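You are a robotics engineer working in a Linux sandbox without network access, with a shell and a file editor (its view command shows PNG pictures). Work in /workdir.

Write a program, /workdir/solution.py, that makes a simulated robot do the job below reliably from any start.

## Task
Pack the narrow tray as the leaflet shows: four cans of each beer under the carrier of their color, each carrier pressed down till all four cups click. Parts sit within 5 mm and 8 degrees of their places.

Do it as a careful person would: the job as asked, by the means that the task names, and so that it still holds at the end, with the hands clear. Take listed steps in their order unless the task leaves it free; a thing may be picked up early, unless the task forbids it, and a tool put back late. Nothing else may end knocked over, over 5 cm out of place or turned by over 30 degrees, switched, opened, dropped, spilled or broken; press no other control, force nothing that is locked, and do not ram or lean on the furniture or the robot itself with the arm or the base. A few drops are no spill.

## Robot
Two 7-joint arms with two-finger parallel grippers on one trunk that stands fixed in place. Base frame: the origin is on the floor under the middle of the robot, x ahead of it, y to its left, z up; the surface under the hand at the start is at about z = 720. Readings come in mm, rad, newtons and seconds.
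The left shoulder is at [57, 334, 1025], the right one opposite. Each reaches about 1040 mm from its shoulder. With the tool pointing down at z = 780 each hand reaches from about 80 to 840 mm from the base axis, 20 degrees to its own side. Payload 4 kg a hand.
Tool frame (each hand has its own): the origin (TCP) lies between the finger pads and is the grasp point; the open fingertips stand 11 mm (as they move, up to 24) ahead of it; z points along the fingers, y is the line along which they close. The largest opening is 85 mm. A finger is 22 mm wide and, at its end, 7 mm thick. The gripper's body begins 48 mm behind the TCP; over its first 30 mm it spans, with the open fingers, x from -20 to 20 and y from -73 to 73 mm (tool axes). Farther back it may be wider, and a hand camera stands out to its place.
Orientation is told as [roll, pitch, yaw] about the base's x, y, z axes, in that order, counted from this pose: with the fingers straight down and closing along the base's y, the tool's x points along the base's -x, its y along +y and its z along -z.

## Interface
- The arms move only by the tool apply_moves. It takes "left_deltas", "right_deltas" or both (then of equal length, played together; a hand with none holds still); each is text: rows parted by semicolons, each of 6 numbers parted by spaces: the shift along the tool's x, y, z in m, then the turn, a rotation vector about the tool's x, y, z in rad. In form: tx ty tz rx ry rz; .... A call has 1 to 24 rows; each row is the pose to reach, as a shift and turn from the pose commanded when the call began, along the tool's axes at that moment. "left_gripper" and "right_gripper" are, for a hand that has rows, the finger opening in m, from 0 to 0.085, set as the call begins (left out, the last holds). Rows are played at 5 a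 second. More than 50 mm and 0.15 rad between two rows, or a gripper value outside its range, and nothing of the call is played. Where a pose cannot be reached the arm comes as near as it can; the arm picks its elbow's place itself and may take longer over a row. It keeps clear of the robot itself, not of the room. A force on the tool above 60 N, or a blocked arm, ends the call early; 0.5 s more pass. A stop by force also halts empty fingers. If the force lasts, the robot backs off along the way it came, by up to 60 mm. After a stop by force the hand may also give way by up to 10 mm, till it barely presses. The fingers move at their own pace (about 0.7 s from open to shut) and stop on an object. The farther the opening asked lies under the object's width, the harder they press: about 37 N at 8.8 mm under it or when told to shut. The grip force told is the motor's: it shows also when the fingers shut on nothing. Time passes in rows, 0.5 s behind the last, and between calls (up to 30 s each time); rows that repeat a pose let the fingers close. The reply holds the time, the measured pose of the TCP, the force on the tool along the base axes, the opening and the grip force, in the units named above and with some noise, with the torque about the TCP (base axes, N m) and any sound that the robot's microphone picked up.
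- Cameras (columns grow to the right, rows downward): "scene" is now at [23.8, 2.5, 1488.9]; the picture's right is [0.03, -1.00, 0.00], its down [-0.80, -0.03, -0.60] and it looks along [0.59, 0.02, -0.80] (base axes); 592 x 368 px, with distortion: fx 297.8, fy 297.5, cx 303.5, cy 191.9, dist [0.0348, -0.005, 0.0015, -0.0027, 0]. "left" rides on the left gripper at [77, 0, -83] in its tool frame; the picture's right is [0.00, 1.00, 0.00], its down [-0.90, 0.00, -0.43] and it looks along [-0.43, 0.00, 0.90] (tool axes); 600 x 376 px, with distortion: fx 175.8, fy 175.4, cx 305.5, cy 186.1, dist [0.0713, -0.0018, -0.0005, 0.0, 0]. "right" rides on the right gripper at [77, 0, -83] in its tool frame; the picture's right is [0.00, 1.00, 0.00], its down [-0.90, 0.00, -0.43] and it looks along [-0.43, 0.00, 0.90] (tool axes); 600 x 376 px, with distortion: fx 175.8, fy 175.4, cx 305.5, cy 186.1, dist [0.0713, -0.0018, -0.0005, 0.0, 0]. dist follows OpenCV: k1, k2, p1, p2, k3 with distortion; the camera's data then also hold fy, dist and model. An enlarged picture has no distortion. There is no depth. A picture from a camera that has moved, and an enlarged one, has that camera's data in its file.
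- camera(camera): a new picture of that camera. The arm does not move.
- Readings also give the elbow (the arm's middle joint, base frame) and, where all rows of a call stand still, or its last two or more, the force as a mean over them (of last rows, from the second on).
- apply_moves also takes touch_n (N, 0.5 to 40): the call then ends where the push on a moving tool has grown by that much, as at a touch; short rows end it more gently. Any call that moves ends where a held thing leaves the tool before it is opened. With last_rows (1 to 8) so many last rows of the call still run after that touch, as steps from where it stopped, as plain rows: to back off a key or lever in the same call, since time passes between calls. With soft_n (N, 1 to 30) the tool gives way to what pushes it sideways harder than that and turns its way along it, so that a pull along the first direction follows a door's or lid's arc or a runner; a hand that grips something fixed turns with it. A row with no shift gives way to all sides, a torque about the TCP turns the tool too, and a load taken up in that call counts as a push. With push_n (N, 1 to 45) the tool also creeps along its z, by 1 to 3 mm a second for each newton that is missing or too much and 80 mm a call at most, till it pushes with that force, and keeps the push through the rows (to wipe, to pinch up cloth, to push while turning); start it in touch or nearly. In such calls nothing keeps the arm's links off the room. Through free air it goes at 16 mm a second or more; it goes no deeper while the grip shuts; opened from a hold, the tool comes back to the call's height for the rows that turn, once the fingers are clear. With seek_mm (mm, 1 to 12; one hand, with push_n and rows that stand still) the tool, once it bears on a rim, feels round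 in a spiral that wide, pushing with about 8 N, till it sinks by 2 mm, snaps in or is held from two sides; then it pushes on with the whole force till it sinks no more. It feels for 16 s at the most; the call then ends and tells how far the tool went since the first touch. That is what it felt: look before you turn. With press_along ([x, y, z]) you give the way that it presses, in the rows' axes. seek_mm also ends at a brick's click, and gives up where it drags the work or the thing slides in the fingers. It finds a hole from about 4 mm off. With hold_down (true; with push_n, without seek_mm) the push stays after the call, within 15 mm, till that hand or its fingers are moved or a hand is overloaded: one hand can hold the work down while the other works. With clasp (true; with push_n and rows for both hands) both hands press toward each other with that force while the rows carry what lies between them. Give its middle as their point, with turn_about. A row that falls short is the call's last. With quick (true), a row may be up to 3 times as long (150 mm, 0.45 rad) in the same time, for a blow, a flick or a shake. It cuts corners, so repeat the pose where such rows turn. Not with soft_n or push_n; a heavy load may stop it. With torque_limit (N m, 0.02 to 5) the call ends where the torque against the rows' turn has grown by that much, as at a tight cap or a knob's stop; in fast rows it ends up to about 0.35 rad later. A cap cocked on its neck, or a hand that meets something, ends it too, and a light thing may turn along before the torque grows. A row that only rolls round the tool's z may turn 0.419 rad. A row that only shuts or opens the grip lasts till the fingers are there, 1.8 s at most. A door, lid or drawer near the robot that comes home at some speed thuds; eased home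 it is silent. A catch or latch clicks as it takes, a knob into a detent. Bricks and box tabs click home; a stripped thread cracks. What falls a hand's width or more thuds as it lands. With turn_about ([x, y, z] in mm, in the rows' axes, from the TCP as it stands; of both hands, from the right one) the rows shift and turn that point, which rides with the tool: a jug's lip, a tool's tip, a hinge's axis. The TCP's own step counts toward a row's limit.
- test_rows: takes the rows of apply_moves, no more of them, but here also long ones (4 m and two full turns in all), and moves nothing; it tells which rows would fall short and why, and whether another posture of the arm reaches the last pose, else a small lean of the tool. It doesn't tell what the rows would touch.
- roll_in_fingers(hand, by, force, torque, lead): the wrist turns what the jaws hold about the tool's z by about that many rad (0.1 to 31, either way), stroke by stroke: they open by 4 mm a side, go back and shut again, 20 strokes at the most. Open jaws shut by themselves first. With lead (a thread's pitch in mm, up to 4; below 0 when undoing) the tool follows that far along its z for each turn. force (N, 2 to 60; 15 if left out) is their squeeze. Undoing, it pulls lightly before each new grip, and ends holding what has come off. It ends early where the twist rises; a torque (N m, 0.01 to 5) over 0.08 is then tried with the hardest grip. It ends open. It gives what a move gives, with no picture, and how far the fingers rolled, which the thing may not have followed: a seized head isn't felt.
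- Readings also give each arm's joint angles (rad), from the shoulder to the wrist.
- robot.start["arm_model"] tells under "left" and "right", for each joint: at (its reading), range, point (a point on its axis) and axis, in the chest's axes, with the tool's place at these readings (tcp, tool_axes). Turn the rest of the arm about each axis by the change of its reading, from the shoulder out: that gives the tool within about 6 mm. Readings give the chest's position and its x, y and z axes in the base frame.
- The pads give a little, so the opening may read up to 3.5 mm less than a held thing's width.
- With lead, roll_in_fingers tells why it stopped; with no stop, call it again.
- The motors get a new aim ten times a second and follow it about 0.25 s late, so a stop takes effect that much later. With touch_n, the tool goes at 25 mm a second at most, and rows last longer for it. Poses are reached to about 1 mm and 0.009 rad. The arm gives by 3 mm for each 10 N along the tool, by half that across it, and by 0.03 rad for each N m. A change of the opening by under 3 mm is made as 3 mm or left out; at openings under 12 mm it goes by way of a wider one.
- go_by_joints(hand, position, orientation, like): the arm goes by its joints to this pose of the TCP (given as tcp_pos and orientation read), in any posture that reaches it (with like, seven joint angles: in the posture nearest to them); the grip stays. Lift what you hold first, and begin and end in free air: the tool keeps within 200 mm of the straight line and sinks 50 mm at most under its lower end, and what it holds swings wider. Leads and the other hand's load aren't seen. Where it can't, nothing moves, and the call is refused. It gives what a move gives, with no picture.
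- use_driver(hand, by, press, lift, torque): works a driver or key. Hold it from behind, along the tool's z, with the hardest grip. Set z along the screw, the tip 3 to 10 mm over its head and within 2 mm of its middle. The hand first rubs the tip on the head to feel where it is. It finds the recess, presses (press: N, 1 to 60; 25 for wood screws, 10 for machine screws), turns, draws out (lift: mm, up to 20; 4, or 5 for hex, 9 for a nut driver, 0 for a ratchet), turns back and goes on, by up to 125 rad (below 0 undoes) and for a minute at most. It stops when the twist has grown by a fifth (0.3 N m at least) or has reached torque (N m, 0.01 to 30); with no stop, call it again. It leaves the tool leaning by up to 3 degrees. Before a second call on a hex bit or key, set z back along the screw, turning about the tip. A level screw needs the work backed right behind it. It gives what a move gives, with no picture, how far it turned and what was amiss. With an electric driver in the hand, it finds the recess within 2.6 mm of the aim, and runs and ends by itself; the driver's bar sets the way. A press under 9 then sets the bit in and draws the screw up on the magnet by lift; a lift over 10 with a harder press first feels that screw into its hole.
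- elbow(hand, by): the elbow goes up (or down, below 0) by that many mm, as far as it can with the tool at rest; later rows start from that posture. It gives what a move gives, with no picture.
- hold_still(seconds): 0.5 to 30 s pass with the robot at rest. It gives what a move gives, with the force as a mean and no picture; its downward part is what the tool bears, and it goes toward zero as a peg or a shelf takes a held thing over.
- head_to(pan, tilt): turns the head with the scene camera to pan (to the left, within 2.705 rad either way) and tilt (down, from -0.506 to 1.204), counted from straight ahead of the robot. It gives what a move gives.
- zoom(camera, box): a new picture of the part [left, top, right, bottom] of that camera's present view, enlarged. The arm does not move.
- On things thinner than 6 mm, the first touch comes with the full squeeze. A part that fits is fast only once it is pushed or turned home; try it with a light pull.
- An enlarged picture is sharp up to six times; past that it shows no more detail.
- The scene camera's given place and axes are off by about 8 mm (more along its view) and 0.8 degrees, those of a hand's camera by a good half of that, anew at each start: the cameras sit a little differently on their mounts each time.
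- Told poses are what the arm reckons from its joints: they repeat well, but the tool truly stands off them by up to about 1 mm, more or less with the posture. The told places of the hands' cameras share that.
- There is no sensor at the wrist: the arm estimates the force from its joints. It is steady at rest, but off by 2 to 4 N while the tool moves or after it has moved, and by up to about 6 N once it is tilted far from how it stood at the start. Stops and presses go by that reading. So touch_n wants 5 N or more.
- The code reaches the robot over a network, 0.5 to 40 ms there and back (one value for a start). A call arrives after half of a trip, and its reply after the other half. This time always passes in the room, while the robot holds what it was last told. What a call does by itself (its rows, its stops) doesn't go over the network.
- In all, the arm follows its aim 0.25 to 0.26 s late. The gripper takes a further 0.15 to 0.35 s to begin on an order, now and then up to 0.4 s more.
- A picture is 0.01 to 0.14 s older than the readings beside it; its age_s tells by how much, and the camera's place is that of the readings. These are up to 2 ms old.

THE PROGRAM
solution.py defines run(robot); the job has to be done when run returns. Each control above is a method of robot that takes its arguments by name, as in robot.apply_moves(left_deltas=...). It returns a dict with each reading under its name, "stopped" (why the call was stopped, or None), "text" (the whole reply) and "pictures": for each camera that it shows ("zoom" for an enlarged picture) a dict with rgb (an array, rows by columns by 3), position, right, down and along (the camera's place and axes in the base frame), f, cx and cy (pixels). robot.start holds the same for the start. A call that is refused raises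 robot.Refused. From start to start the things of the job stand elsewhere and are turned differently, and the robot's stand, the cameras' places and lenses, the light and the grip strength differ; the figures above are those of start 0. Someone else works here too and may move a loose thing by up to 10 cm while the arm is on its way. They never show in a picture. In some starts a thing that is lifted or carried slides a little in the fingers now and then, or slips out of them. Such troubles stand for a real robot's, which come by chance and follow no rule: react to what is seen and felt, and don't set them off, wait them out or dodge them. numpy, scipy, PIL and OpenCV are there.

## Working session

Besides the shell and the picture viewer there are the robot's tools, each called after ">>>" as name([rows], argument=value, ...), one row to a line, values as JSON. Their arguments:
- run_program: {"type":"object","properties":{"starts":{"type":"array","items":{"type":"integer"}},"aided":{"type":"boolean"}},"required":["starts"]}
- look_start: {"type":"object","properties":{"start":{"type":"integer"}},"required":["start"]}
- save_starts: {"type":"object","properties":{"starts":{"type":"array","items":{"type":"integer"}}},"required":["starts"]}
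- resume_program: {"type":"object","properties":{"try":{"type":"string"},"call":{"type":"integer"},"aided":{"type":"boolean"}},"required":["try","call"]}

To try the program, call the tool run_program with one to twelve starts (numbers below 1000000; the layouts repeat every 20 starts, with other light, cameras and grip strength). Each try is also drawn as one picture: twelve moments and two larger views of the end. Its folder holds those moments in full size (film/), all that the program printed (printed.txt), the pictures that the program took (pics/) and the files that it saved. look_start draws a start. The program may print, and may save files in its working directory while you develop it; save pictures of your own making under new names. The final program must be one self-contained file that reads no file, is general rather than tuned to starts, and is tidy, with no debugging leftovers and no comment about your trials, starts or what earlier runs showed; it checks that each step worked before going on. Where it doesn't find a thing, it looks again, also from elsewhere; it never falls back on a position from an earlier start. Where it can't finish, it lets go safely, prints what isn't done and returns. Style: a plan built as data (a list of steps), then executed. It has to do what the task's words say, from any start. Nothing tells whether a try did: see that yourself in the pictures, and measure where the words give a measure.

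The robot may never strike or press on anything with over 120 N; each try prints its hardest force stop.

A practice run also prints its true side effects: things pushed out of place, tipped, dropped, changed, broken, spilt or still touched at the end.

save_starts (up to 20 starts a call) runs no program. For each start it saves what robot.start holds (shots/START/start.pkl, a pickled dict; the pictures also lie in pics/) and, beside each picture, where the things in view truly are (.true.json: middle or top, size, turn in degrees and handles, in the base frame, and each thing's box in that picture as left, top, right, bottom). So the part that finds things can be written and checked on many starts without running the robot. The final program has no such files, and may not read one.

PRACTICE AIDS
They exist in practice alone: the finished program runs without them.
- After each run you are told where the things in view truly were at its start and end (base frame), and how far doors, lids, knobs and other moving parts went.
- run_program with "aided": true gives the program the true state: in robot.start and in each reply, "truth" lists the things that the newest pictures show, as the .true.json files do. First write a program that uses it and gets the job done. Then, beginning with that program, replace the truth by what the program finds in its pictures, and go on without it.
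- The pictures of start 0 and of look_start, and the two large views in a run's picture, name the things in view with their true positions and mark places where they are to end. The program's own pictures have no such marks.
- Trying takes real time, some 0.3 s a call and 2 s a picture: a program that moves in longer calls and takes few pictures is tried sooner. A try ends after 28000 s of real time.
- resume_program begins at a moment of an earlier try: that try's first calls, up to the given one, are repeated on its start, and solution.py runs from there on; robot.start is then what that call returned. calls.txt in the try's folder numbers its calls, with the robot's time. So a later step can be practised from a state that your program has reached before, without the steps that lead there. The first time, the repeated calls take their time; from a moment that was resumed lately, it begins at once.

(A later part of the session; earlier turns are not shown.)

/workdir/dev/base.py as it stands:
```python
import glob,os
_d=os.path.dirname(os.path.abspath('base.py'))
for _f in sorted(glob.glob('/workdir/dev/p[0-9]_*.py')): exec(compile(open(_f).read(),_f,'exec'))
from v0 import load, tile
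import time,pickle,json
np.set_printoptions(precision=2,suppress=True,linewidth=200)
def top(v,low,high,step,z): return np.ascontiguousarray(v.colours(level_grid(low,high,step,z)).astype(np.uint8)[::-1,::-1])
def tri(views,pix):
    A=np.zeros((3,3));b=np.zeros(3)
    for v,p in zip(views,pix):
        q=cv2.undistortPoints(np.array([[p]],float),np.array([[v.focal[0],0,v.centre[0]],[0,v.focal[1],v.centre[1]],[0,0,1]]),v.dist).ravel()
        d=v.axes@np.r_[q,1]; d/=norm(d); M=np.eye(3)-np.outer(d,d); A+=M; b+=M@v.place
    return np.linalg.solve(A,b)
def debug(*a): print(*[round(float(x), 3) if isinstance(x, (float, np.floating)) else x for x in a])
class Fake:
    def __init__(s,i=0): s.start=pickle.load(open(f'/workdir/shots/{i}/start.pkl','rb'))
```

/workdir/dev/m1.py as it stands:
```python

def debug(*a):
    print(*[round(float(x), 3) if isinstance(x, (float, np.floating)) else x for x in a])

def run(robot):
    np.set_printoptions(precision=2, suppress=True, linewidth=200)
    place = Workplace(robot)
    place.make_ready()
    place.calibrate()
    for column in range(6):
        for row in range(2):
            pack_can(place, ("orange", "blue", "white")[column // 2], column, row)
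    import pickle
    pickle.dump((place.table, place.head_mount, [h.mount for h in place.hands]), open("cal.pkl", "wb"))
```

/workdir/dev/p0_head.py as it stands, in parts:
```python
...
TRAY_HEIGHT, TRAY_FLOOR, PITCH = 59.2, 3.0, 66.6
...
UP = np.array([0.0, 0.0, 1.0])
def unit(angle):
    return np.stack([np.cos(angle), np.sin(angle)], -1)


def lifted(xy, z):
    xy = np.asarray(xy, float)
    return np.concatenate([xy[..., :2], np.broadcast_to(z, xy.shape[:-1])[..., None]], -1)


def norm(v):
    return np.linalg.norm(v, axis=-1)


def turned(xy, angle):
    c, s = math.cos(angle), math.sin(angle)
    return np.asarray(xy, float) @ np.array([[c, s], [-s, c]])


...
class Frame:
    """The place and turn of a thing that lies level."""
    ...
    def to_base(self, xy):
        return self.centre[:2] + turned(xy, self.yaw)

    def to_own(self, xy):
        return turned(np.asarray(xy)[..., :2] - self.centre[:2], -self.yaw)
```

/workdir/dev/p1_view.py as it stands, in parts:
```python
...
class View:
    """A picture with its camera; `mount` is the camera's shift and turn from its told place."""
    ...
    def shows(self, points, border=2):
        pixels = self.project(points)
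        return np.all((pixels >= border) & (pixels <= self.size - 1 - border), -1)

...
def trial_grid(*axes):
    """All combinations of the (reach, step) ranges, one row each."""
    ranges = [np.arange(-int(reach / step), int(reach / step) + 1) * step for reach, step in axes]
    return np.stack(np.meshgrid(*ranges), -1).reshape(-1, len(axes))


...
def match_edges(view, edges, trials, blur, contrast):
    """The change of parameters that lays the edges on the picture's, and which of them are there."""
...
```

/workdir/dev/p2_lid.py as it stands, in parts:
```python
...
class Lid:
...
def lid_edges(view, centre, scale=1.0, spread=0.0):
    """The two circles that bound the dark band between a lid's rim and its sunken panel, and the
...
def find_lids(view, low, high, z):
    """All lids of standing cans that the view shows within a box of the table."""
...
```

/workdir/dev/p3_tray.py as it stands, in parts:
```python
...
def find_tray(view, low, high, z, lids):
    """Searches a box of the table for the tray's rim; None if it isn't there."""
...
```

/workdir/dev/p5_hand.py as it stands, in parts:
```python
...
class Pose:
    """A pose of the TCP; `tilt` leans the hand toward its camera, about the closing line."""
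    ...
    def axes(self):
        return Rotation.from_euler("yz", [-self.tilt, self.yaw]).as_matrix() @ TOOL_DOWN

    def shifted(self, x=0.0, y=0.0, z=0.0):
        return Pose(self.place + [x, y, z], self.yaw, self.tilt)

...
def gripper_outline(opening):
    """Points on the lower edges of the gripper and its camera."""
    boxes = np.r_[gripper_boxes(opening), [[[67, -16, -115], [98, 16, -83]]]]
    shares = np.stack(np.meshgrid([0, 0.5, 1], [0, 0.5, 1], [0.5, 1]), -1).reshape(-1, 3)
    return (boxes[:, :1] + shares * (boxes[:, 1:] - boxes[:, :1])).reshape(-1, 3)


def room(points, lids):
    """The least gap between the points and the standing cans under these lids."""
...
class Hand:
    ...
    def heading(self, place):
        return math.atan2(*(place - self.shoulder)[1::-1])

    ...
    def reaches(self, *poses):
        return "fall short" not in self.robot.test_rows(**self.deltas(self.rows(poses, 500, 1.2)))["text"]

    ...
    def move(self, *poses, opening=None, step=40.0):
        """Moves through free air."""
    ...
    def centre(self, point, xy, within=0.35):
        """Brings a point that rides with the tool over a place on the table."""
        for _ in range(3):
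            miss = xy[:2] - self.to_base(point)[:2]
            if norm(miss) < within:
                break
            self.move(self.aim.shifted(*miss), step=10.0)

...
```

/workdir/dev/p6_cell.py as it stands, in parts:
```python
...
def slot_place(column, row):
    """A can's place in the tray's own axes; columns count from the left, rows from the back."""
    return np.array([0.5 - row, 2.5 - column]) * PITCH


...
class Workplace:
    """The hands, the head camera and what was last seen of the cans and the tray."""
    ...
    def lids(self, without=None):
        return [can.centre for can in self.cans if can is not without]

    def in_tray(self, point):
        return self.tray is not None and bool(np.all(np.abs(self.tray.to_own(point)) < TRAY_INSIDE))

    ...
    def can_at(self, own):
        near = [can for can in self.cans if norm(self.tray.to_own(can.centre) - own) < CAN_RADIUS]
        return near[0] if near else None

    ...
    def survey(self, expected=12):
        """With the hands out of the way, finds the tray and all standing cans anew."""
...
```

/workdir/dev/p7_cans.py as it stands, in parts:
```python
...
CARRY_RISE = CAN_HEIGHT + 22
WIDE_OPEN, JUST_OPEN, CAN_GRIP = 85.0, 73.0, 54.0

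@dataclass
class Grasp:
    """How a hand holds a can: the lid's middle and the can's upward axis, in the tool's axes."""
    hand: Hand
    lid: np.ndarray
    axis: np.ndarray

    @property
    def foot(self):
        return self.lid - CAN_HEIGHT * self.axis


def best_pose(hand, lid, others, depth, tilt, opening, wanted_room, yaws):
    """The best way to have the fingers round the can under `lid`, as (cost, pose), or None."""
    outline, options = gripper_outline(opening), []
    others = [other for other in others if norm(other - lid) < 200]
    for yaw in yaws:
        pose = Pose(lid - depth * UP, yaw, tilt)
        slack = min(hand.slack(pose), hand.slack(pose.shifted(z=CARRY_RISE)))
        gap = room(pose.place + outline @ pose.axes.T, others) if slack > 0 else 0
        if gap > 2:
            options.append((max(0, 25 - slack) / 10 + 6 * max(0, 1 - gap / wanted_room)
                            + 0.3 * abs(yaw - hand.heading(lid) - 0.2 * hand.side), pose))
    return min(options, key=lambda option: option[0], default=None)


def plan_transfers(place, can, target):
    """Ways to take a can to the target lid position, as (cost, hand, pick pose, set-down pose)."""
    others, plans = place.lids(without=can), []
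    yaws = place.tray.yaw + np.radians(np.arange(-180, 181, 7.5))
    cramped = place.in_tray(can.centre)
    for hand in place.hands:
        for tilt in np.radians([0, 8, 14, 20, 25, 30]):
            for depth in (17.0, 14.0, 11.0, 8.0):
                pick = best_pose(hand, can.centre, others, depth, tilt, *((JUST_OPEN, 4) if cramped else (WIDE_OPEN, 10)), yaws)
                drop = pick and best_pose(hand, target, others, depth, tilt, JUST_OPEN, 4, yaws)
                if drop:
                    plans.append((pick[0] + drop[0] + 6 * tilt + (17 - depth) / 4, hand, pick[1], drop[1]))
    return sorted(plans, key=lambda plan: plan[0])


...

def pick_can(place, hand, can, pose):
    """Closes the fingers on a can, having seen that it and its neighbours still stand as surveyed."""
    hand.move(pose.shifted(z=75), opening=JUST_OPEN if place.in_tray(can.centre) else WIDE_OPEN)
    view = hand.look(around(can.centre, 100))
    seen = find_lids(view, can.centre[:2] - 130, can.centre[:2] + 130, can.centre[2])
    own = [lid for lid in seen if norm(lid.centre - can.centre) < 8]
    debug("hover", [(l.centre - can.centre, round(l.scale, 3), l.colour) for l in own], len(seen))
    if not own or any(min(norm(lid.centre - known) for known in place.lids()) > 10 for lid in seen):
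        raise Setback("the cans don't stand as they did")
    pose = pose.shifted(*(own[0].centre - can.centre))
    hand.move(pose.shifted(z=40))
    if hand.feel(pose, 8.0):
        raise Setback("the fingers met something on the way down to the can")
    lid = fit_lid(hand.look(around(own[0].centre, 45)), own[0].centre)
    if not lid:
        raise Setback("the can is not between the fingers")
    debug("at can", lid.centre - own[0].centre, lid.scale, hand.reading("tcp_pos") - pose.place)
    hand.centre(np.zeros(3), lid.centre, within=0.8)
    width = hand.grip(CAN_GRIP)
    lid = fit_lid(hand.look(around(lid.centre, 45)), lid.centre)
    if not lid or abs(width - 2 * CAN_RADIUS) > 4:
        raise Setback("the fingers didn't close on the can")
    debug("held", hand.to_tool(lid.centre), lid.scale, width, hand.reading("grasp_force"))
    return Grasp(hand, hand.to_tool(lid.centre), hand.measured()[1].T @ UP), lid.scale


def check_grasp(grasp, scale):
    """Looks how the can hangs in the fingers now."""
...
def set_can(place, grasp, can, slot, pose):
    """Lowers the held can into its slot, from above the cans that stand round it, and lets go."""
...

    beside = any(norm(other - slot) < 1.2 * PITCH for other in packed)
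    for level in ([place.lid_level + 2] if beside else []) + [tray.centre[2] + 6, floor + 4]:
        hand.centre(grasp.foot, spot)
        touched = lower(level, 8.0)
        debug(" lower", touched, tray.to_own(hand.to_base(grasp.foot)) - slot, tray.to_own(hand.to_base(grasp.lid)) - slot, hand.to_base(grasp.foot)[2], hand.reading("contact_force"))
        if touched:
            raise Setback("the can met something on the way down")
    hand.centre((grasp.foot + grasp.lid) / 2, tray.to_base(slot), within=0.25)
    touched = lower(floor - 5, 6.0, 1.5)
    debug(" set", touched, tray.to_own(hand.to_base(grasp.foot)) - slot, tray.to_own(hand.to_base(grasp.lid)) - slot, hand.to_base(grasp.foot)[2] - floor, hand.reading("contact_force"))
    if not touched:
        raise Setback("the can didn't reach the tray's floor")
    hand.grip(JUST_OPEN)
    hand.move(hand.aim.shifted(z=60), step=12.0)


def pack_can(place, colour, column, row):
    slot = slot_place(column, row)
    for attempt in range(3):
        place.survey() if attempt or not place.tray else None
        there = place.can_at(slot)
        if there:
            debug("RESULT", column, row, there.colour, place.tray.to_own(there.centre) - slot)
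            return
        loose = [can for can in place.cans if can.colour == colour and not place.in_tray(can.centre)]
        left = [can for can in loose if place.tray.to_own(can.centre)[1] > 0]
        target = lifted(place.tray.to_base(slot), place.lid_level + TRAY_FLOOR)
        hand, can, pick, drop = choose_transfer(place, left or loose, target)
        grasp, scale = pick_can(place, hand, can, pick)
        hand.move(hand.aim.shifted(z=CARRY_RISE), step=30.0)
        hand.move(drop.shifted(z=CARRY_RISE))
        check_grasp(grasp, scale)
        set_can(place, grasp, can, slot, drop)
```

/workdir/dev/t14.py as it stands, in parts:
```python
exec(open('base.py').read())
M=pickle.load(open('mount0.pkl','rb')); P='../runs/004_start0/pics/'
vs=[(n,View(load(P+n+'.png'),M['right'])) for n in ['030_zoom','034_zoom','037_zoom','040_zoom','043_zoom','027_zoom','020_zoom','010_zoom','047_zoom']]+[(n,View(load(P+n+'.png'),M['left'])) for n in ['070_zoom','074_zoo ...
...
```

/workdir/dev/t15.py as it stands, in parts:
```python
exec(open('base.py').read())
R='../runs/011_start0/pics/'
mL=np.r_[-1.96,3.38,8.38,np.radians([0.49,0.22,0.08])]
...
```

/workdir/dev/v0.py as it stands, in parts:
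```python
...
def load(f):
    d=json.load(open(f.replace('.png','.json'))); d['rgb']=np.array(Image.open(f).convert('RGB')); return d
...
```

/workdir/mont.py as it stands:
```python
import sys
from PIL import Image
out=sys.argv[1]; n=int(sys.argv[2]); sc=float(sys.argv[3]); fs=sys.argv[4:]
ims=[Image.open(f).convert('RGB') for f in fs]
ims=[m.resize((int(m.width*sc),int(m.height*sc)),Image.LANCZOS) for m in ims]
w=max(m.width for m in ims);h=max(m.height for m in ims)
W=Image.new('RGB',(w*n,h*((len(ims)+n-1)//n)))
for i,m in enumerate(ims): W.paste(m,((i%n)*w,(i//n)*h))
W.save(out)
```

```bash
cd /workdir/dev; python - <<'EOF'
s=open('p7_cans.py').read()
old=s[s.index("def best_pose"):s.index("def pick_can")]
new='''@dataclass
class Transfer:
    cost: float
    hand: Hand
    can: Lid
    target: np.ndarray
    pick: Pose
    drop: Pose


def best_pose(hand, lid, others, hold, opening, wanted_room, yaws):
    """The best way to have the fingers round the can under `lid`, as (cost, pose), or None. `hold`
    is the tool's tilt and how far the TCP lies below the lid and behind the can's axis."""
    tilt, depth, behind = hold
    outline, options = gripper_outline(opening), []
    others = [other for other in others if norm(other - lid) < 200]
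    for yaw in yaws:
        pose = Pose(lid - lifted(behind * unit(yaw), depth), yaw, tilt)
        slack = min(hand.slack(pose), hand.slack(pose.shifted(z=CARRY_RISE)))
        gap = room(pose.place + outline @ pose.axes.T, others) if slack > 0 else 0
        if gap > 2:
            options.append((max(0, 25 - slack) / 10 + 6 * max(0, 1 - gap / wanted_room)
                            + 0.3 * abs(yaw - hand.heading(lid) - 0.2 * hand.side), pose))
    return min(options, key=lambda option: option[0], default=None)


def plan_transfers(place, can, target, others):
    """Ways to take a can to where its lid is at `target`, past the other lids, the best first."""
    yaws, plans = place.tray.yaw + np.radians(np.arange(-180, 181, 7.5)), []
    opening, wanted_room = (JUST_OPEN, 4) if place.in_tray(can.centre) else (WIDE_OPEN, 10)
    for hand in place.hands:
        for tilt in np.radians([0, 8, 14, 20, 25, 30]):
            for depth, aside in ((18, 0), (18, 3), (18, -3), (15, 0), (15, 3), (12, 0), (12, 3), (9, 0)):
                hold = tilt, depth, 7 * math.tan(tilt) + aside
                drop = best_pose(hand, target, others, hold, JUST_OPEN, 4, yaws)
                pick = drop and best_pose(hand, can.centre, others, hold, opening, wanted_room, yaws)
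                if pick:
                    cost = pick[0] + drop[0] + 6 * tilt + (18 - depth) / 3 + abs(aside) / 3
                    plans.append(Transfer(cost, hand, can, target, pick[1], drop[1]))
    return sorted(plans, key=lambda plan: plan.cost)


def column_transfers(place, cans, targets):
    """Ways to put one of the cans at one of the targets; each is also charged with the best way
    that it leaves for the other can and target."""
    plans = []
    for can in cans:
        for target in targets:
            later = 0
            if len(cans) > 1 and len(targets) > 1:
                second, last = cans[can is cans[0]], targets[target is targets[0]]
                others = [lid for lid in place.lids(without=can) if lid is not second.centre] + [target]
                later = min((plan.cost for plan in plan_transfers(place, second, last, others)), default=30)
            for plan in plan_transfers(place, can, target, place.lids(without=can)):
                plan.cost += later
                plans.append(plan)
    return sorted(plans, key=lambda plan: plan.cost)


def first_in_reach(plans):
    for plan in plans[:15]:
        pick, drop = plan.pick, plan.drop
        if plan.hand.reaches(pick.shifted(z=80), pick, pick.shifted(z=CARRY_RISE), drop.shifted(z=CARRY_RISE), drop):
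            debug("plan", plan.hand.name, plan.can.centre, "cost %.1f yaws %.0f %.0f tilt %.0f" % (plan.cost, math.degrees(pick.yaw), math.degrees(drop.yaw), math.degrees(pick.tilt)), plan.can.centre - pick.place)
            return plan
        debug("not in reach", plan.hand.name, np.degrees([pick.yaw, drop.yaw, pick.tilt]))
    return None


'''
s=s.replace(old,new)
s=s.replace("    hand.centre(np.zeros(3), lid.centre, within=0.8)\n","    hand.centre(pose.axes.T @ (own[0].centre - pose.place), lid.centre, within=0.8)\n")
s=s.replace("hand.centre((grasp.foot + grasp.lid) / 2, tray.to_base(slot), within=0.25)","hand.centre(grasp.foot, tray.to_base(slot))")
s=s[:s.index("def pack_can")]+'''def pack_column(place, colour, column):
    place.survey()
    for _ in range(4):
        slots = [slot_place(column, row) for row in (0, 1)]
        debug("RESULT", column, [place.tray.to_own(place.can_at(slot).centre) - slot for slot in slots if place.can_at(slot)])
        targets = [lifted(place.tray.to_base(slot), place.lid_level + TRAY_FLOOR) for slot in slots if not place.can_at(slot)]
        if not targets:
            return
        loose = sorted((can for can in place.cans if can.colour == colour and not place.in_tray(can.centre)), key=lambda can: -can.centre[1])
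        plan = first_in_reach(column_transfers(place, loose[:len(targets)], targets))
        hand = plan.hand
        grasp, scale = pick_can(place, hand, plan.can, plan.pick)
        hand.move(hand.aim.shifted(z=CARRY_RISE), step=30.0)
        hand.move(plan.drop.shifted(z=CARRY_RISE))
        check_grasp(grasp, scale)
        set_can(place, grasp, plan.can, place.tray.to_own(plan.target), plan.drop)
        place.survey()
'''
s=s.replace("    place.survey()\n    for _ in range(4):","    for _ in range(4):")
open('p7_cans.py','w').write(s)
s=open('m1.py').read()
s=s.replace('''    for column in range(6):
        for row in range(2):
            pack_can(place, ("orange", "blue", "white")[column // 2], column, row)
''','''    debug("CAL", place.table, place.head_mount.tolist(), [h.mount.tolist() for h in place.hands])
    place.survey()
    for column in range(6):
        pack_column(place, ("orange", "blue", "white")[column // 2], column)
''')
s=s[:s.index("    import pickle")]
open('m1.py','w').write(s)
EOF
cat > t16.py <<'EOF'
exec(open('base.py').read())
import sys
for i in range(8):
    P=Workplace(Fake(i)); v=View(Fake(i).start['pictures']['scene'])
    L=find_lids(v,(200,-600),(850,600),877); T=find_tray(v,(380,-200),(720,200),779,[])
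    if T is None: T=Frame(np.array([560,0,779.]),0)
    # fill unseen cans at random
    rng=np.random.default_rng(i)
    for side in (1,-1):
        for col in ('orange','blue','white'):
            while sum(l.colour==col and side*(l.centre[1]-T.centre[1])>0 for l in L)<2:
                p=lifted(T.to_base([rng.uniform(-190,170),side*rng.uniform(270,440)]),877.)
                if all(norm(p-l.centre)>100 for l in L): L.append(Lid(p,1,1,col))
    P.tray=T; P.cans=L; t=time.time(); print(i,T.centre[:2],round(math.degrees(T.yaw)),end=': ')
    for column in range(6):
        col=("orange", "blue", "white")[column // 2]
        for k in range(2):
            slots = [slot_place(column, row) for row in (0, 1)]
            targets = [lifted(P.tray.to_base(slot), 880.) for slot in slots if not P.can_at(slot)]
            loose = sorted((can for can in P.cans if can.colour == col and not P.in_tray(can.centre)), key=lambda can: -can.centre[1])
            pl=column_transfers(P,loose[:len(targets)],targets)
            if not pl: print('NONE',end=' '); loose[0].centre=targets[0]; continue
            p=pl[0]; print('%s%d t%.0f d%.0f c%.0f'%(p.hand.name[0],column,math.degrees(p.pick.tilt),(p.can.centre-p.pick.place)[2],p.cost),end=' | '); p.can.centre=p.target
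    print('%.0fs'%(time.time()-t))
EOF
python t16.py
```

```text
0 [575.32  -3.15] 2: l0 t14 d18 c2 | l0 t0 d18 c0 | r1 t14 d18 c4 | r1 t8 d18 c2 | l2 t8 d18 c2 | l2 t0 d18 c1 | r3 t14 d18 c3 | r3 t0 d18 c1 | l4 t8 d18 c7 | l4 t14 d9 c6 | r5 t0 d18 c2 | r5 t0 d18 c2 | 27s
1 [492.24  27.97] -9: l0 t0 d18 c0 | l0 t0 d18 c0 | r1 t8 d18 c3 | r1 t0 d18 c2 | l2 t0 d18 c2 | l2 t0 d18 c1 | r3 t0 d18 c1 | r3 t0 d18 c1 | l4 t0 d18 c3 | l4 t0 d18 c2 | r5 t0 d18 c1 | r5 t0 d18 c1 | 31s
2 [624.85 -31.19] -2: l0 t14 d18 c2 | l0 t0 d18 c0 | r1 t20 d18 c5 | r1 t8 d18 c3 | r2 t14 d18 c4 | l2 t8 d18 c2 | r3 t14 d18 c3 | r3 t0 d18 c1 | l4 t25 d18 c11 | r4 t30 d18 c7 | r5 t0 d18 c2 | r5 t0 d18 c1 | 26s
3 [529.33  99.17] 15: l0 t0 d18 c0 | l0 t0 d18 c0 | l1 t0 d18 c2 | r1 t8 d18 c2 | l2 t0 d18 c1 | l2 t0 d18 c1 | r3 t8 d18 c2 | r3 t0 d18 c1 | l4 t8 d18 c3 | l4 t0 d18 c1 | r5 t0 d18 c2 | r5 t0 d18 c1 | 29s
4 [567.8  -81.96] 0: l0 t8 d18 c1 | l0 t0 d18 c0 | r1 t8 d18 c2 | r1 t0 d18 c1 | r2 t8 d18 c2 | l2 t0 d18 c1 | r3 t0 d18 c2 | r3 t0 d18 c1 | l4 t25 d18 c8 | r4 t30 d18 c4 | r5 t0 d18 c2 | r5 t0 d18 c1 | 29s
5 [540.23 -17.42] 2: l0 t0 d18 c0 | l0 t0 d18 c0 | r1 t8 d18 c2 | r1 t0 d18 c1 | l2 t0 d18 c1 | l2 t0 d18 c1 | r3 t0 d18 c2 | r3 t0 d18 c1 | l4 t14 d18 c5 | l4 t0 d18 c3 | r5 t0 d18 c2 | r5 t0 d18 c1 | 30s
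6 [560.   0.] 0: l0 t8 d18 c1 | l0 t0 d18 c0 | r1 t14 d18 c4 | r1 t8 d18 c2 | l2 t0 d18 c1 | l2 t0 d18 c1 | r3 t0 d18 c1 | r3 t0 d18 c1 | l4 t14 d18 c5 | l4 t0 d18 c3 | r5 t0 d18 c2 | r5 t0 d18 c1 | 31s
7 [481.04  71.41] 3: l0 t0 d18 c0 | l0 t0 d18 c0 | l1 t0 d18 c2 | r1 t8 d18 c2 | l2 t0 d18 c1 | l2 t0 d18 c1 | r3 t0 d18 c2 | r3 t0 d18 c1 | l4 t0 d18 c4 | l4 t25 d18 c4 | r5 t0 d18 c1 | l5 t0 d18 c1 | 36s
```

```bash
cd /workdir/dev; cat p[0-9]_*.py m1.py > ../solution.py
```

```text
(no output)
```

>>> run_program(starts=[0,2])

```text
start 0: the program crashed; ended at 161 s after 138 calls; force stops 0; side effects: case amber is still touched; picture: runs/013_start0/film.png
truly, at the start (base frame, mm): 
truly, at the end (base frame, mm): 
held [ -5.43   0.09 -17.21] 1.014 65.1 37.4
in hand [1.47 0.11 3.54] 0.924 0.926 [-0.5 -2.2 -7.3]
over slot hand [-0.09 -0.03] 0.989
over slot head [-0.09  0.05] 0.969
 lower False [-1.44  0.39] [-0.7  -0.02] 785.118 [-1.4  1.2 -4.6]
 lower False [-0.59 -0.66] [ 0.14 -1.06] 726.418 [-0.7 -0.5 -7. ]
 set True [ 0.1  -0.19] [ 0.56 -0.25] 1.003 [ 0.4 -1.1 -2.8]
survey tray [580.05   8.47 779.11] 2.974 0.949
survey cans 12 o[ 32.8 167. ] b[397. 304.] o[527. 282.] w[388. 437.] b[572. 430.] w[630. 298.] o[ 422. -276.] b[ 420. -384.] o[ 527. -405.] b[ 668. -283.] w[ 557. -275.] w[ 682. -408.]
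RESULT 0 [array([-0.53,  0.5 ])]
plan left [526.92 282.21 876.41] cost 0.0 yaws 3 -5 tilt 0 [ 0.  0. 18.]
hover [(array([ 0.71, -0.04,  0.  ]), np.float64(1.002), 'orange')] 1
at can [ 0.52 -0.08  0.  ] 1.007 [-0.72  0.03 -0.61]
held [  0.42   0.31 -18.22] 1.008 65.5 36.5
in hand [0.05 0.03 0.12] 1.006 1.0 [-0.9 -0.8 -4.1]
over slot hand [ 0.56 -0.16] 0.874
over slot head [ 0.   -0.07] 0.992
 lower False [-1.1   0.73] [-0.48  0.65] 878.018 [-0.6 -0.4 -3.6]
 lower False [-0.95  0.21] [-0.64  0.16] 784.516 [-0.5 -1.8 -4.6]
 lower False [-0.59 -0.51] [-0.28 -0.56] 726.616 [-1.2  0.2 -3.9]
 set True [ 0.64 -0.08] [ 0.95 -0.12] 0.801 [-2.1 -0.2 -2.9]
survey tray [579.94   8.63 779.11] 2.98 0.976
survey cans 12 o[-33.6 166.3] o[ 32.8 166.8] b[397. 304.] w[388. 437.] w[630. 298.] b[572. 430.] o[ 422. -276.] b[ 420. -384.] o[ 528. -405.] b[ 668. -283.] w[ 557. -275.] w[ 682. -408.]
RESULT 0 [array([-0.53,  0.35]), array([-0.32, -0.2 ])]
RESULT 1 []
plan right [ 422.43 -275.93  876.41] cost 4.2 yaws -5 55 tilt 20 [ 2.54 -0.2  18.  ]
hover [(array([ 0.26, -0.54,  0.  ]), np.float64(1.004), 'orange')] 2
at can [ 0.8  -0.12  0.  ] 1.01 [1.75 0.37 0.39]
held [ -8.16  -0.38 -15.35] 1.005 66.0 36.8
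Traceback (most recent call last):
  File "solution.py", line 1026, in run
    pack_column(place, ("orange", "blue", "white")[column // 2], column)
    ~~~~~~~~~~~^^^^^^^^^^^^^^^^^^^^^^^^^^^^^^^^^^^^^^^^^^^^^^^^^^^^^^^^^
  File "solution.py", line 1011, in pack_column
    check_grasp(grasp, scale)
    ~~~~~~~~~~~^^^^^^^^^^^^^^
  File "solution.py", line 948, in check_grasp
    raise Setback("the can has shifted in the fingers")
<run_path>.Setback: the can has shifted in the fingers

start 2: the program crashed; ended at 453 s after 365 calls; force stops 0; side effects: none; picture: runs/013_start2/film.png
truly, at the start (base frame, mm): 
truly, at the end (base frame, mm): 
] 0.944
 lower False [ 0.19 -0.02] [ 0.74 -0.36] 877.66 [-0.8  0.7 -4. ]
 lower False [-0.3  -0.24] [ 0.25 -0.57] 785.56 [-0.2  0.9 -4. ]
 lower False [ 0.7  -0.41] [ 1.26 -0.74] 726.56 [ 1.3  1.1 -4.2]
 set True [-0.11 -0.03] [ 0.44 -0.36] 0.704 [-0.4  2.2 -1.5]
survey tray [620.63 -20.13 779.26] -1.737 0.783
survey cans 12 o[ 32.7 167. ] o[ 35.5 101.3] o[-33.5 100.9] o[-33.5 166.6] b[-32.8 -34.2] b[-32.4  35.2] b[ 36.  -32.4] b[34.3 33.9] w[473. 385.] w[757. 240.] w[ 569. -332.] w[ 680. -425.]
RESULT 3 [array([2.74, 0.94]), array([ 0.55, -0.87])]
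RESULT 4 []
not in reach left [ 20.76 -69.24  14.  ]
not in reach left [ -9.24 -69.24  14.  ]
not in reach left [ 20.76 -69.24  14.  ]
not in reach left [ -1.74 -69.24  14.  ]
not in reach left [ 20.76 -61.74  14.  ]
not in reach left [ 20.76 -69.24  14.  ]
not in reach left [  5.76 -69.24  20.  ]
not in reach left [ 20.76 -69.24  20.  ]
not in reach left [ -1.74 -61.74  14.  ]
not in reach left [  5.76 -69.24  20.  ]
not in reach left [ 20.76 -69.24  20.  ]
plan left [473.27 385.41 876.56] cost 33.6 yaws 21 -54 tilt 14 [ 1.63  0.62 12.  ]
hover [(array([0.44, 0.27, 0.  ]), np.float64(1.003), 'white')] 1
at can [0.94 0.62 0.  ] 1.014 [-1.48 -1.16 -0.56]
held [ -4.54  -0.01 -11.3 ] 1.013 65.5 43.1
in hand [-0.55 -0.22  0.29] 1.011 0.886 [ 0.2  1.3 -5.3]
over slot hand [-1.17  0.08] 0.957
over slot head [-0.13 -0.  ] 0.94
 lower False [ 1.29 -3.04] [ 1.58 -2.42] 878.361 [ 0.6  0.6 -4.9]
 lower False [ 0.92 -3.33] [ 1.3  -2.84] 785.359 [-1.2  1.5 -5. ]
 lower False [ 0.71 -2.86] [ 0.98 -2.46] 726.658 [ 0.1  1.3 -5.9]
 set True [ 0.96 -0.02] [0.76 0.23] 0.704 [ 0.6 -0.3 -3.3]
survey tray [620.48 -20.11 779.26] -1.727 0.689
survey cans 12 o[ 35.5 101.4] o[-33.4 166.8] o[ 32.8 167.1] o[-33.4 101. ] b[-32.5 -33.6] b[-32.4  35.4] b[ 36.  -32.2] b[34.3 34. ] w[-32.  -99.3] w[756. 240.] w[ 680. -426.] w[ 569. -332.]
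RESULT 4 [array([1.29, 0.61])]
Traceback (most recent call last):
  File "solution.py", line 1026, in run
    pack_column(place, ("orange", "blue", "white")[column // 2], column)
    ~~~~~~~~~~~^^^^^^^^^^^^^^^^^^^^^^^^^^^^^^^^^^^^^^^^^^^^^^^^^^^^^^^^^
  File "solution.py", line 1007, in pack_column
    hand = plan.hand
           ^^^^^^^^^
AttributeError: 'NoneType' object has no attribute 'hand'
```

```bash
cd /workdir/runs; grep -E "plan|in hand|RESULT|held|CAL|adjust" 013_start2/printed.txt | cut -c1-220; grep -E "plan|in hand|held" 013_start0/printed.txt; python /workdir/mont.py /tmp/m.png 3 0.8 $(ls 013_start0/pics/*.png | tail -3) $(ls 013_start2/pics/*.png | tail -6)
```

```text
adjust 68 {'left': 27, 'right': 28, 'scene': 12} median 0.256 max 1.498 z 876.601 [[ -3.99   1.67 -10.82   0.59  -0.13  -0.01]
adjust 68 {'left': 26, 'right': 28, 'scene': 12} median 0.24 max 1.817 z 876.556 [[ -3.98   1.67 -10.74   0.57  -0.13  -0.  ]
CAL 720.056 [-7.51003669811956, -3.3611768108765863, -8.163537260707365, -0.007473222648105637, -0.0033285736031578262, -0.009643781731652049] [[-3.9783165558844176, 1.6661476768919203, -10.741943275351066, 0.00992296656
RESULT 0 []
plan left [753.15 380.36 876.56] cost 1.5 yaws 13 -9 tilt 14 [ 1.7  0.4 18. ]
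held [ -7.     0.24 -16.87] 1.011 65.5 43.0
in hand [-0.02 -0.38  0.31] 1.005 0.929 [ 0.4  0.1 -5.1]
RESULT 0 [array([-0.32,  0.53])]
plan left [575.96 239.4  876.56] cost 0.0 yaws -2 -9 tilt 0 [ 0.  0. 18.]
held [  0.35   0.11 -17.76] 1.004 65.9 42.9
in hand [-0.22 -0.18 -0.05] 1.005 0.974 [-0.2  0.  -4.9]
RESULT 0 [array([-0.39,  0.51]), array([-0.  ,  0.12])]
RESULT 1 []
plan right [ 466.39 -331.45  876.56] cost 4.9 yaws -24 51 tilt 20 [ 2.32 -1.05 18.  ]
held [ -8.07   0.86 -15.86] 1.019 65.5 43.0
in hand [ 0.99 -0.04 -0.96] 1.036 0.606 [-0.6 -0.3 -5.2]
RESULT 1 [array([2.17, 1.41])]
plan right [ 580.05 -477.44  876.56] cost 2.6 yaws -24 43 tilt 14 [ 4.33 -1.95 18.  ]
held [ -9.5    1.42 -16.75] 1.01 65.9 42.6
in hand [-0.38 -0.93 -0.33] 1.019 0.765 [-0.7 -0.4 -4.7]
RESULT 1 [array([2.22, 1.4 ]), array([-0.2 , -0.36])]
RESULT 2 []
plan right [453.66 249.71 876.56] cost 3.7 yaws 51 43 tilt 14 [ 1.1   1.35 18.  ]
held [ -6.56   0.19 -16.36] 1.01 65.9 42.7
in hand [ 0.27  0.25 -0.6 ] 1.022 0.824 [-0.3  0.4 -5.3]
RESULT 2 [array([ 0.73, -0.6 ])]
plan left [598.86 381.29 876.56] cost 1.5 yaws 13 -47 tilt 0 [ 0.  0. 18.]
held [  0.43  -0.01 -17.96] 1.003 65.1 43.2
in hand [ 0.08  0.15 -0.01] 1.003 0.921 [ 0.   1.5 -6.5]
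RESULT 2 [array([ 0.86, -0.61]), array([0.95, 1.9 ])]
RESULT 3 []
plan right [ 735.62 -329.94  876.56] cost 3.7 yaws 6 51 tilt 20 [ 2.53  0.26 18.  ]
held [ -7.75   0.69 -17.36] 1.015 65.5 43.3
in hand [ 2.46  0.14 -2.03] 1.047 0.697 [-1.3 -0.9 -5.2]
RESULT 3 [array([2.67, 0.92])]
plan right [ 423.05 -432.14  876.56] cost 0.6 yaws -24 43 tilt 0 [ 0.  0. 18.]
held [ -0.1    1.12 -17.46] 1.008 65.5 42.6
in hand [-0.34 -1.01  0.2 ] 1.005 1.0 [-1.9  1.4 -5.4]
RESULT 3 [array([2.74, 0.94]), array([ 0.55, -0.87])]
RESULT 4 []
plan left [473.27 385.41 876.56] cost 33.6 yaws 21 -54 tilt 14 [ 1.63  0.62 12.  ]
held [ -4.54  -0.01 -11.3 ] 1.013 65.5 43.1
in hand [-0.55 -0.22  0.29] 1.011 0.886 [ 0.2  1.3 -5.3]
RESULT 4 [array([1.29, 0.61])]
    hand = plan.hand
plan left [734.65 372.18 876.41] cost 1.5 yaws 18 -5 tilt 14 [ 1.66  0.54 18.  ]
held [ -5.43   0.09 -17.21] 1.014 65.1 37.4
in hand [1.47 0.11 3.54] 0.924 0.926 [-0.5 -2.2 -7.3]
plan left [526.92 282.21 876.41] cost 0.0 yaws 3 -5 tilt 0 [ 0.  0. 18.]
held [  0.42   0.31 -18.22] 1.008 65.5 36.5
in hand [0.05 0.03 0.12] 1.006 1.0 [-0.9 -0.8 -4.1]
plan right [ 422.43 -275.93  876.41] cost 4.2 yaws -5 55 tilt 20 [ 2.54 -0.2  18.  ]
held [ -8.16  -0.38 -15.35] 1.005 66.0 36.8
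```

View /tmp/m.png

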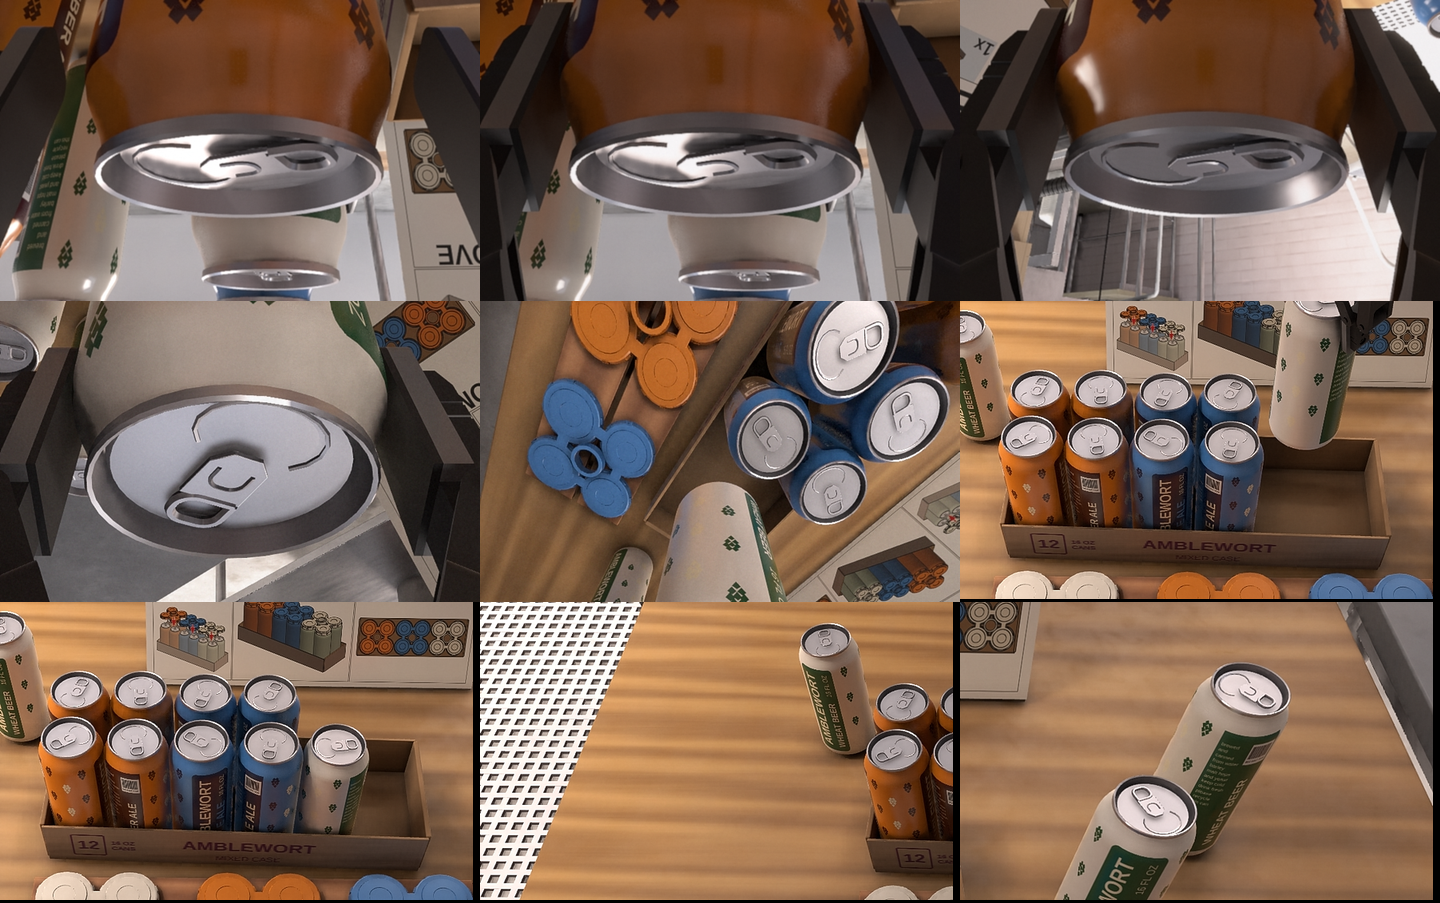

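```bash
cd /workdir/runs; nproc; free -g | head -2; for r in 013_start0 013_start2; do ls -l --time-style=full-iso $r/pics/*.png | awk '{print $7,$9}' | sed -n '4p;30p;40p;50p;$p'; ls $r/pics/*.png | wc -l; ls -l --time-style=full-iso $r | awk '{print $7,$9}'; done; python - <<'EOF'
import pickle
d=pickle.load(open('/workdir/shots/0/start.pkl','rb'))
print(d['arm_model']['left']['range'], d.keys())
EOF
```

```text
2
               total        used        free      shared  buff/cache   available
Mem:               3           0           3           0           0           3
00:00:00.000000000 013_start0/pics/007_scene.png
00:00:00.000000000 013_start0/pics/070_zoom.png
00:00:00.000000000 013_start0/pics/111_zoom.png
00:00:00.000000000 013_start0/pics/152_zoom.png
00:00:00.000000000 013_start0/pics/159_zoom.png
52
 
00:00:00.000000000 calls.txt
09:37:02.802326299 film
00:00:00.000000000 film.png
09:36:32.388543053 pics
09:36:32.414325189 printed.txt
09:32:12.175174353 solution.py
00:00:00.000000000 013_start2/pics/008_scene.png
00:00:00.000000000 013_start2/pics/071_zoom.png
00:00:00.000000000 013_start2/pics/112_zoom.png
00:00:00.000000000 013_start2/pics/154_zoom.png
00:00:00.000000000 013_start2/pics/406_zoom.png
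111
 
00:00:00.000000000 calls.txt
09:44:27.466342552 film
00:00:00.000000000 film.png
09:44:05.231465212 pics
09:44:05.602341752 printed.txt
09:32:11.942315669 solution.py
[[-3.05433, 3.05433], [-2.19911, 2.19911], [-3.05433, 3.05433], [0.03491, 2.53073], [-3.05433, 3.05433], [-2.04204, 2.04204], [-3.05433, 3.05433]] dict_keys(['stopped', 'text', 'time_s', 'left_tcp_pos', 'left_orientation', 'left_contact_force', 'left_ft_torque', 'left_grip_width', 'left_grasp_force', 'left_joint angles', 'left_elbow', 'right_tcp_pos', 'right_orientation', 'right_contact_force', 'right_ft_torque', 'right_grip_width', 'right_grasp_force', 'right_joint angles', 'right_elbow', 'chest position', 'chest axes', 'head pan, tilt', 'pictures', 'arm_model'])
```

```bash
cd /workdir/dev; cat >> p2_lid.py <<'EOF'


def lid_drop(view, centre, most=26.0):
    """How far straight below `centre` the view shows a lid; None if it shows none there."""
    best = (0.5, None)
    for drop in np.arange(0.0, most, 4.0):
        for trials in (trial_grid((2.5, 0.25), (0.5, 0.25), (0, 1)), np.zeros((1, 3))):
            edges = lid_edges(view, centre - drop * UP)[0]
            sinking = ((view.place - edges.points)[:, :2] * edges.normals).sum(1) / (view.place[2] - edges.points[:, 2])
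            sideways = edges.normals @ turned(centre[:2] - view.place[:2], math.pi / 2) / norm((centre - view.place)[:2])
            edges.design = np.c_[sinking, sideways, edges.signs]
            edges.visible &= view.shows(edges.points, 4)
            change, found = match_edges(view, edges, trials, 0.5, 0.02)
            drop += change[0]
        best = max(best, (found.sum() / max(edges.visible.sum(), 40), drop), key=lambda fit: fit[0])
    return best
EOF
cat > t17.py <<'EOF'
exec(open('base.py').read())
import re
M0=pickle.load(open('mount0.pkl','rb'))
line=[l for l in open('../runs/013_start2/printed.txt') if l.startswith('CAL')][0]
hm=eval(line[line.index('[['):]); M2={'left':np.array(hm[0]),'right':np.array(hm[1])}
H=Hand(Fake(0),'left')
for run,M in (('011_start0',M0),('013_start0',M0),('013_start2',M2)):
    txt=open(f'../runs/{run}/printed.txt').read().split('\n')
    held=[np.array(re.search(r'\[(.*?)\]',l).group(1).split(),float) for l in txt if l.startswith('held')]
    hands=[l.split()[1] for l in txt if l.startswith('plan')]
    fs=[f for f in sorted(glob.glob(f'../runs/{run}/pics/*zoom.png')) if 890<json.load(open(f[:-3]+'json'))['position'][2]<950]
    al=sorted(glob.glob(f'../runs/{run}/pics/*zoom.png'))
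    for k,(h,name) in enumerate(zip(held,hands)):
        f=fs[2*k+1]; out=[]
        for g in (f,al[al.index(f)+1]):
            v=View(load(g),M[name]); ax=v.told_axes@H.lens_on_tool[1].T; pl=v.told_place-ax@H.lens_on_tool[0]
            t=time.time(); s,d=lid_drop(v,pl+ax@(h*[1,0,1])); out.append('%.2f %s'%(s,d and round(d,2)))
        print(run,name,h,'tilt %.0f'%math.degrees(math.acos(-ax[2,2])),out,'%.2f'%(time.time()-t))
EOF
python t17.py
```

```text
011_start0 left [ -0.31   0.84 -17.43] tilt 0 ['1.00 -0.31', '0.99 -0.31'] 0.03
011_start0 left [ -4.25  -0.05 -16.39] tilt 14 ['0.94 -0.48', '0.90 2.3'] 0.04
011_start0 left [ -6.24   0.74 -15.32] tilt 20 ['0.95 -0.72', '0.70 -0.74'] 0.04
013_start0 left [ -5.43   0.09 -17.21] tilt 14 ['0.90 -0.34', '0.87 3.52'] 0.03
013_start0 left [  0.42   0.31 -18.22] tilt 0 ['0.92 -0.1', '0.87 -0.03'] 0.03
013_start0 right [ -8.16  -0.38 -15.35] tilt 20 ['0.89 1.22', '0.67 1.11'] 0.04
013_start2 left [ -7.     0.24 -16.87] tilt 14 ['0.93 -0.6', '0.93 -0.61'] 0.03
013_start2 left [  0.35   0.11 -17.76] tilt 0 ['0.95 -0.81', '0.91 -0.83'] 0.03
013_start2 right [ -8.07   0.86 -15.86] tilt 20 ['0.82 1.62', '0.50 None'] 0.03
013_start2 right [ -9.5    1.42 -16.75] tilt 14 ['0.93 1.54', '0.74 1.47'] 0.04
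013_start2 right [ -6.56   0.19 -16.36] tilt 14 ['0.82 1.52', '0.81 1.63'] 0.04
013_start2 left [  0.43  -0.01 -17.96] tilt 0 ['0.96 -0.64', '0.93 -0.49'] 0.03
013_start2 right [ -7.75   0.69 -17.36] tilt 20 ['0.82 1.53', '0.72 1.48'] 0.04
013_start2 right [ -0.1    1.12 -17.46] tilt 0 ['0.82 1.91', '1.00 1.96'] 0.03
013_start2 left [ -4.54  -0.01 -11.3 ] tilt 14 ['0.97 -0.79', '0.87 -0.93'] 0.03
```

```bash
cd /workdir/dev; python - <<'EOF'
s=open('p2_lid.py').read()
s=s.replace("            edges.design = np.c_[sinking, sideways, edges.signs]\n","            edges.design, edges.signs = np.c_[sinking, sideways, edges.signs], np.maximum(edges.signs, 0)\n")
s=s.replace("        best = max(best, (found","        DBG.append((round(drop,1),round(found.sum() / max(edges.visible.sum(), 40),2)))\n        best = max(best, (found")
open('p2_lid.py','w').write(s)
s=open('t17.py').read()
s=s.replace("t=time.time(); s,d","DBG=[]; t=time.time(); s,d").replace("'%.2f'%(time.time()-t))","'rival',max([float(x[1]) for x in DBG if d is None or abs(x[0]-d)>1]))")
open('t17.py','w').write(s)
EOF
python t17.py; sed -i '/DBG.append/d' p2_lid.py
```

```text
011_start0 left [ -0.31   0.84 -17.43] tilt 0 ['1.00 -0.31', '1.00 -0.22'] rival 0.2
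011_start0 left [ -4.25  -0.05 -16.39] tilt 14 ['1.00 -0.49', '0.94 2.3'] rival 0.22
011_start0 left [ -6.24   0.74 -15.32] tilt 20 ['0.94 -0.72', '0.74 -0.73'] rival 0.22
013_start0 left [ -5.43   0.09 -17.21] tilt 14 ['0.93 -0.35', '0.90 3.52'] rival 0.28
013_start0 left [  0.42   0.31 -18.22] tilt 0 ['0.92 -0.1', '0.87 -0.03'] rival 0.19
013_start0 right [ -8.16  -0.38 -15.35] tilt 20 ['0.91 1.23', '0.80 1.12'] rival 0.23
013_start2 left [ -7.     0.24 -16.87] tilt 14 ['0.94 -0.6', '0.96 -0.61'] rival 0.19
013_start2 left [  0.35   0.11 -17.76] tilt 0 ['0.95 -0.81', '0.91 -0.83'] rival 0.22
013_start2 right [ -8.07   0.86 -15.86] tilt 20 ['0.83 1.62', '0.62 1.39'] rival 0.25
013_start2 right [ -9.5    1.42 -16.75] tilt 14 ['0.93 1.54', '0.71 1.47'] rival 0.22
013_start2 right [ -6.56   0.19 -16.36] tilt 14 ['0.81 1.52', '0.79 1.63'] rival 0.24
013_start2 left [  0.43  -0.01 -17.96] tilt 0 ['0.96 -0.64', '0.86 -0.48'] rival 0.18
013_start2 right [ -7.75   0.69 -17.36] tilt 20 ['0.82 1.53', '0.75 1.47'] rival 0.18
013_start2 right [ -0.1    1.12 -17.46] tilt 0 ['0.82 1.91', '1.00 1.96'] rival 0.33
013_start2 left [ -4.54  -0.01 -11.3 ] tilt 14 ['0.97 -0.79', '0.87 -0.93'] rival 0.25
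```

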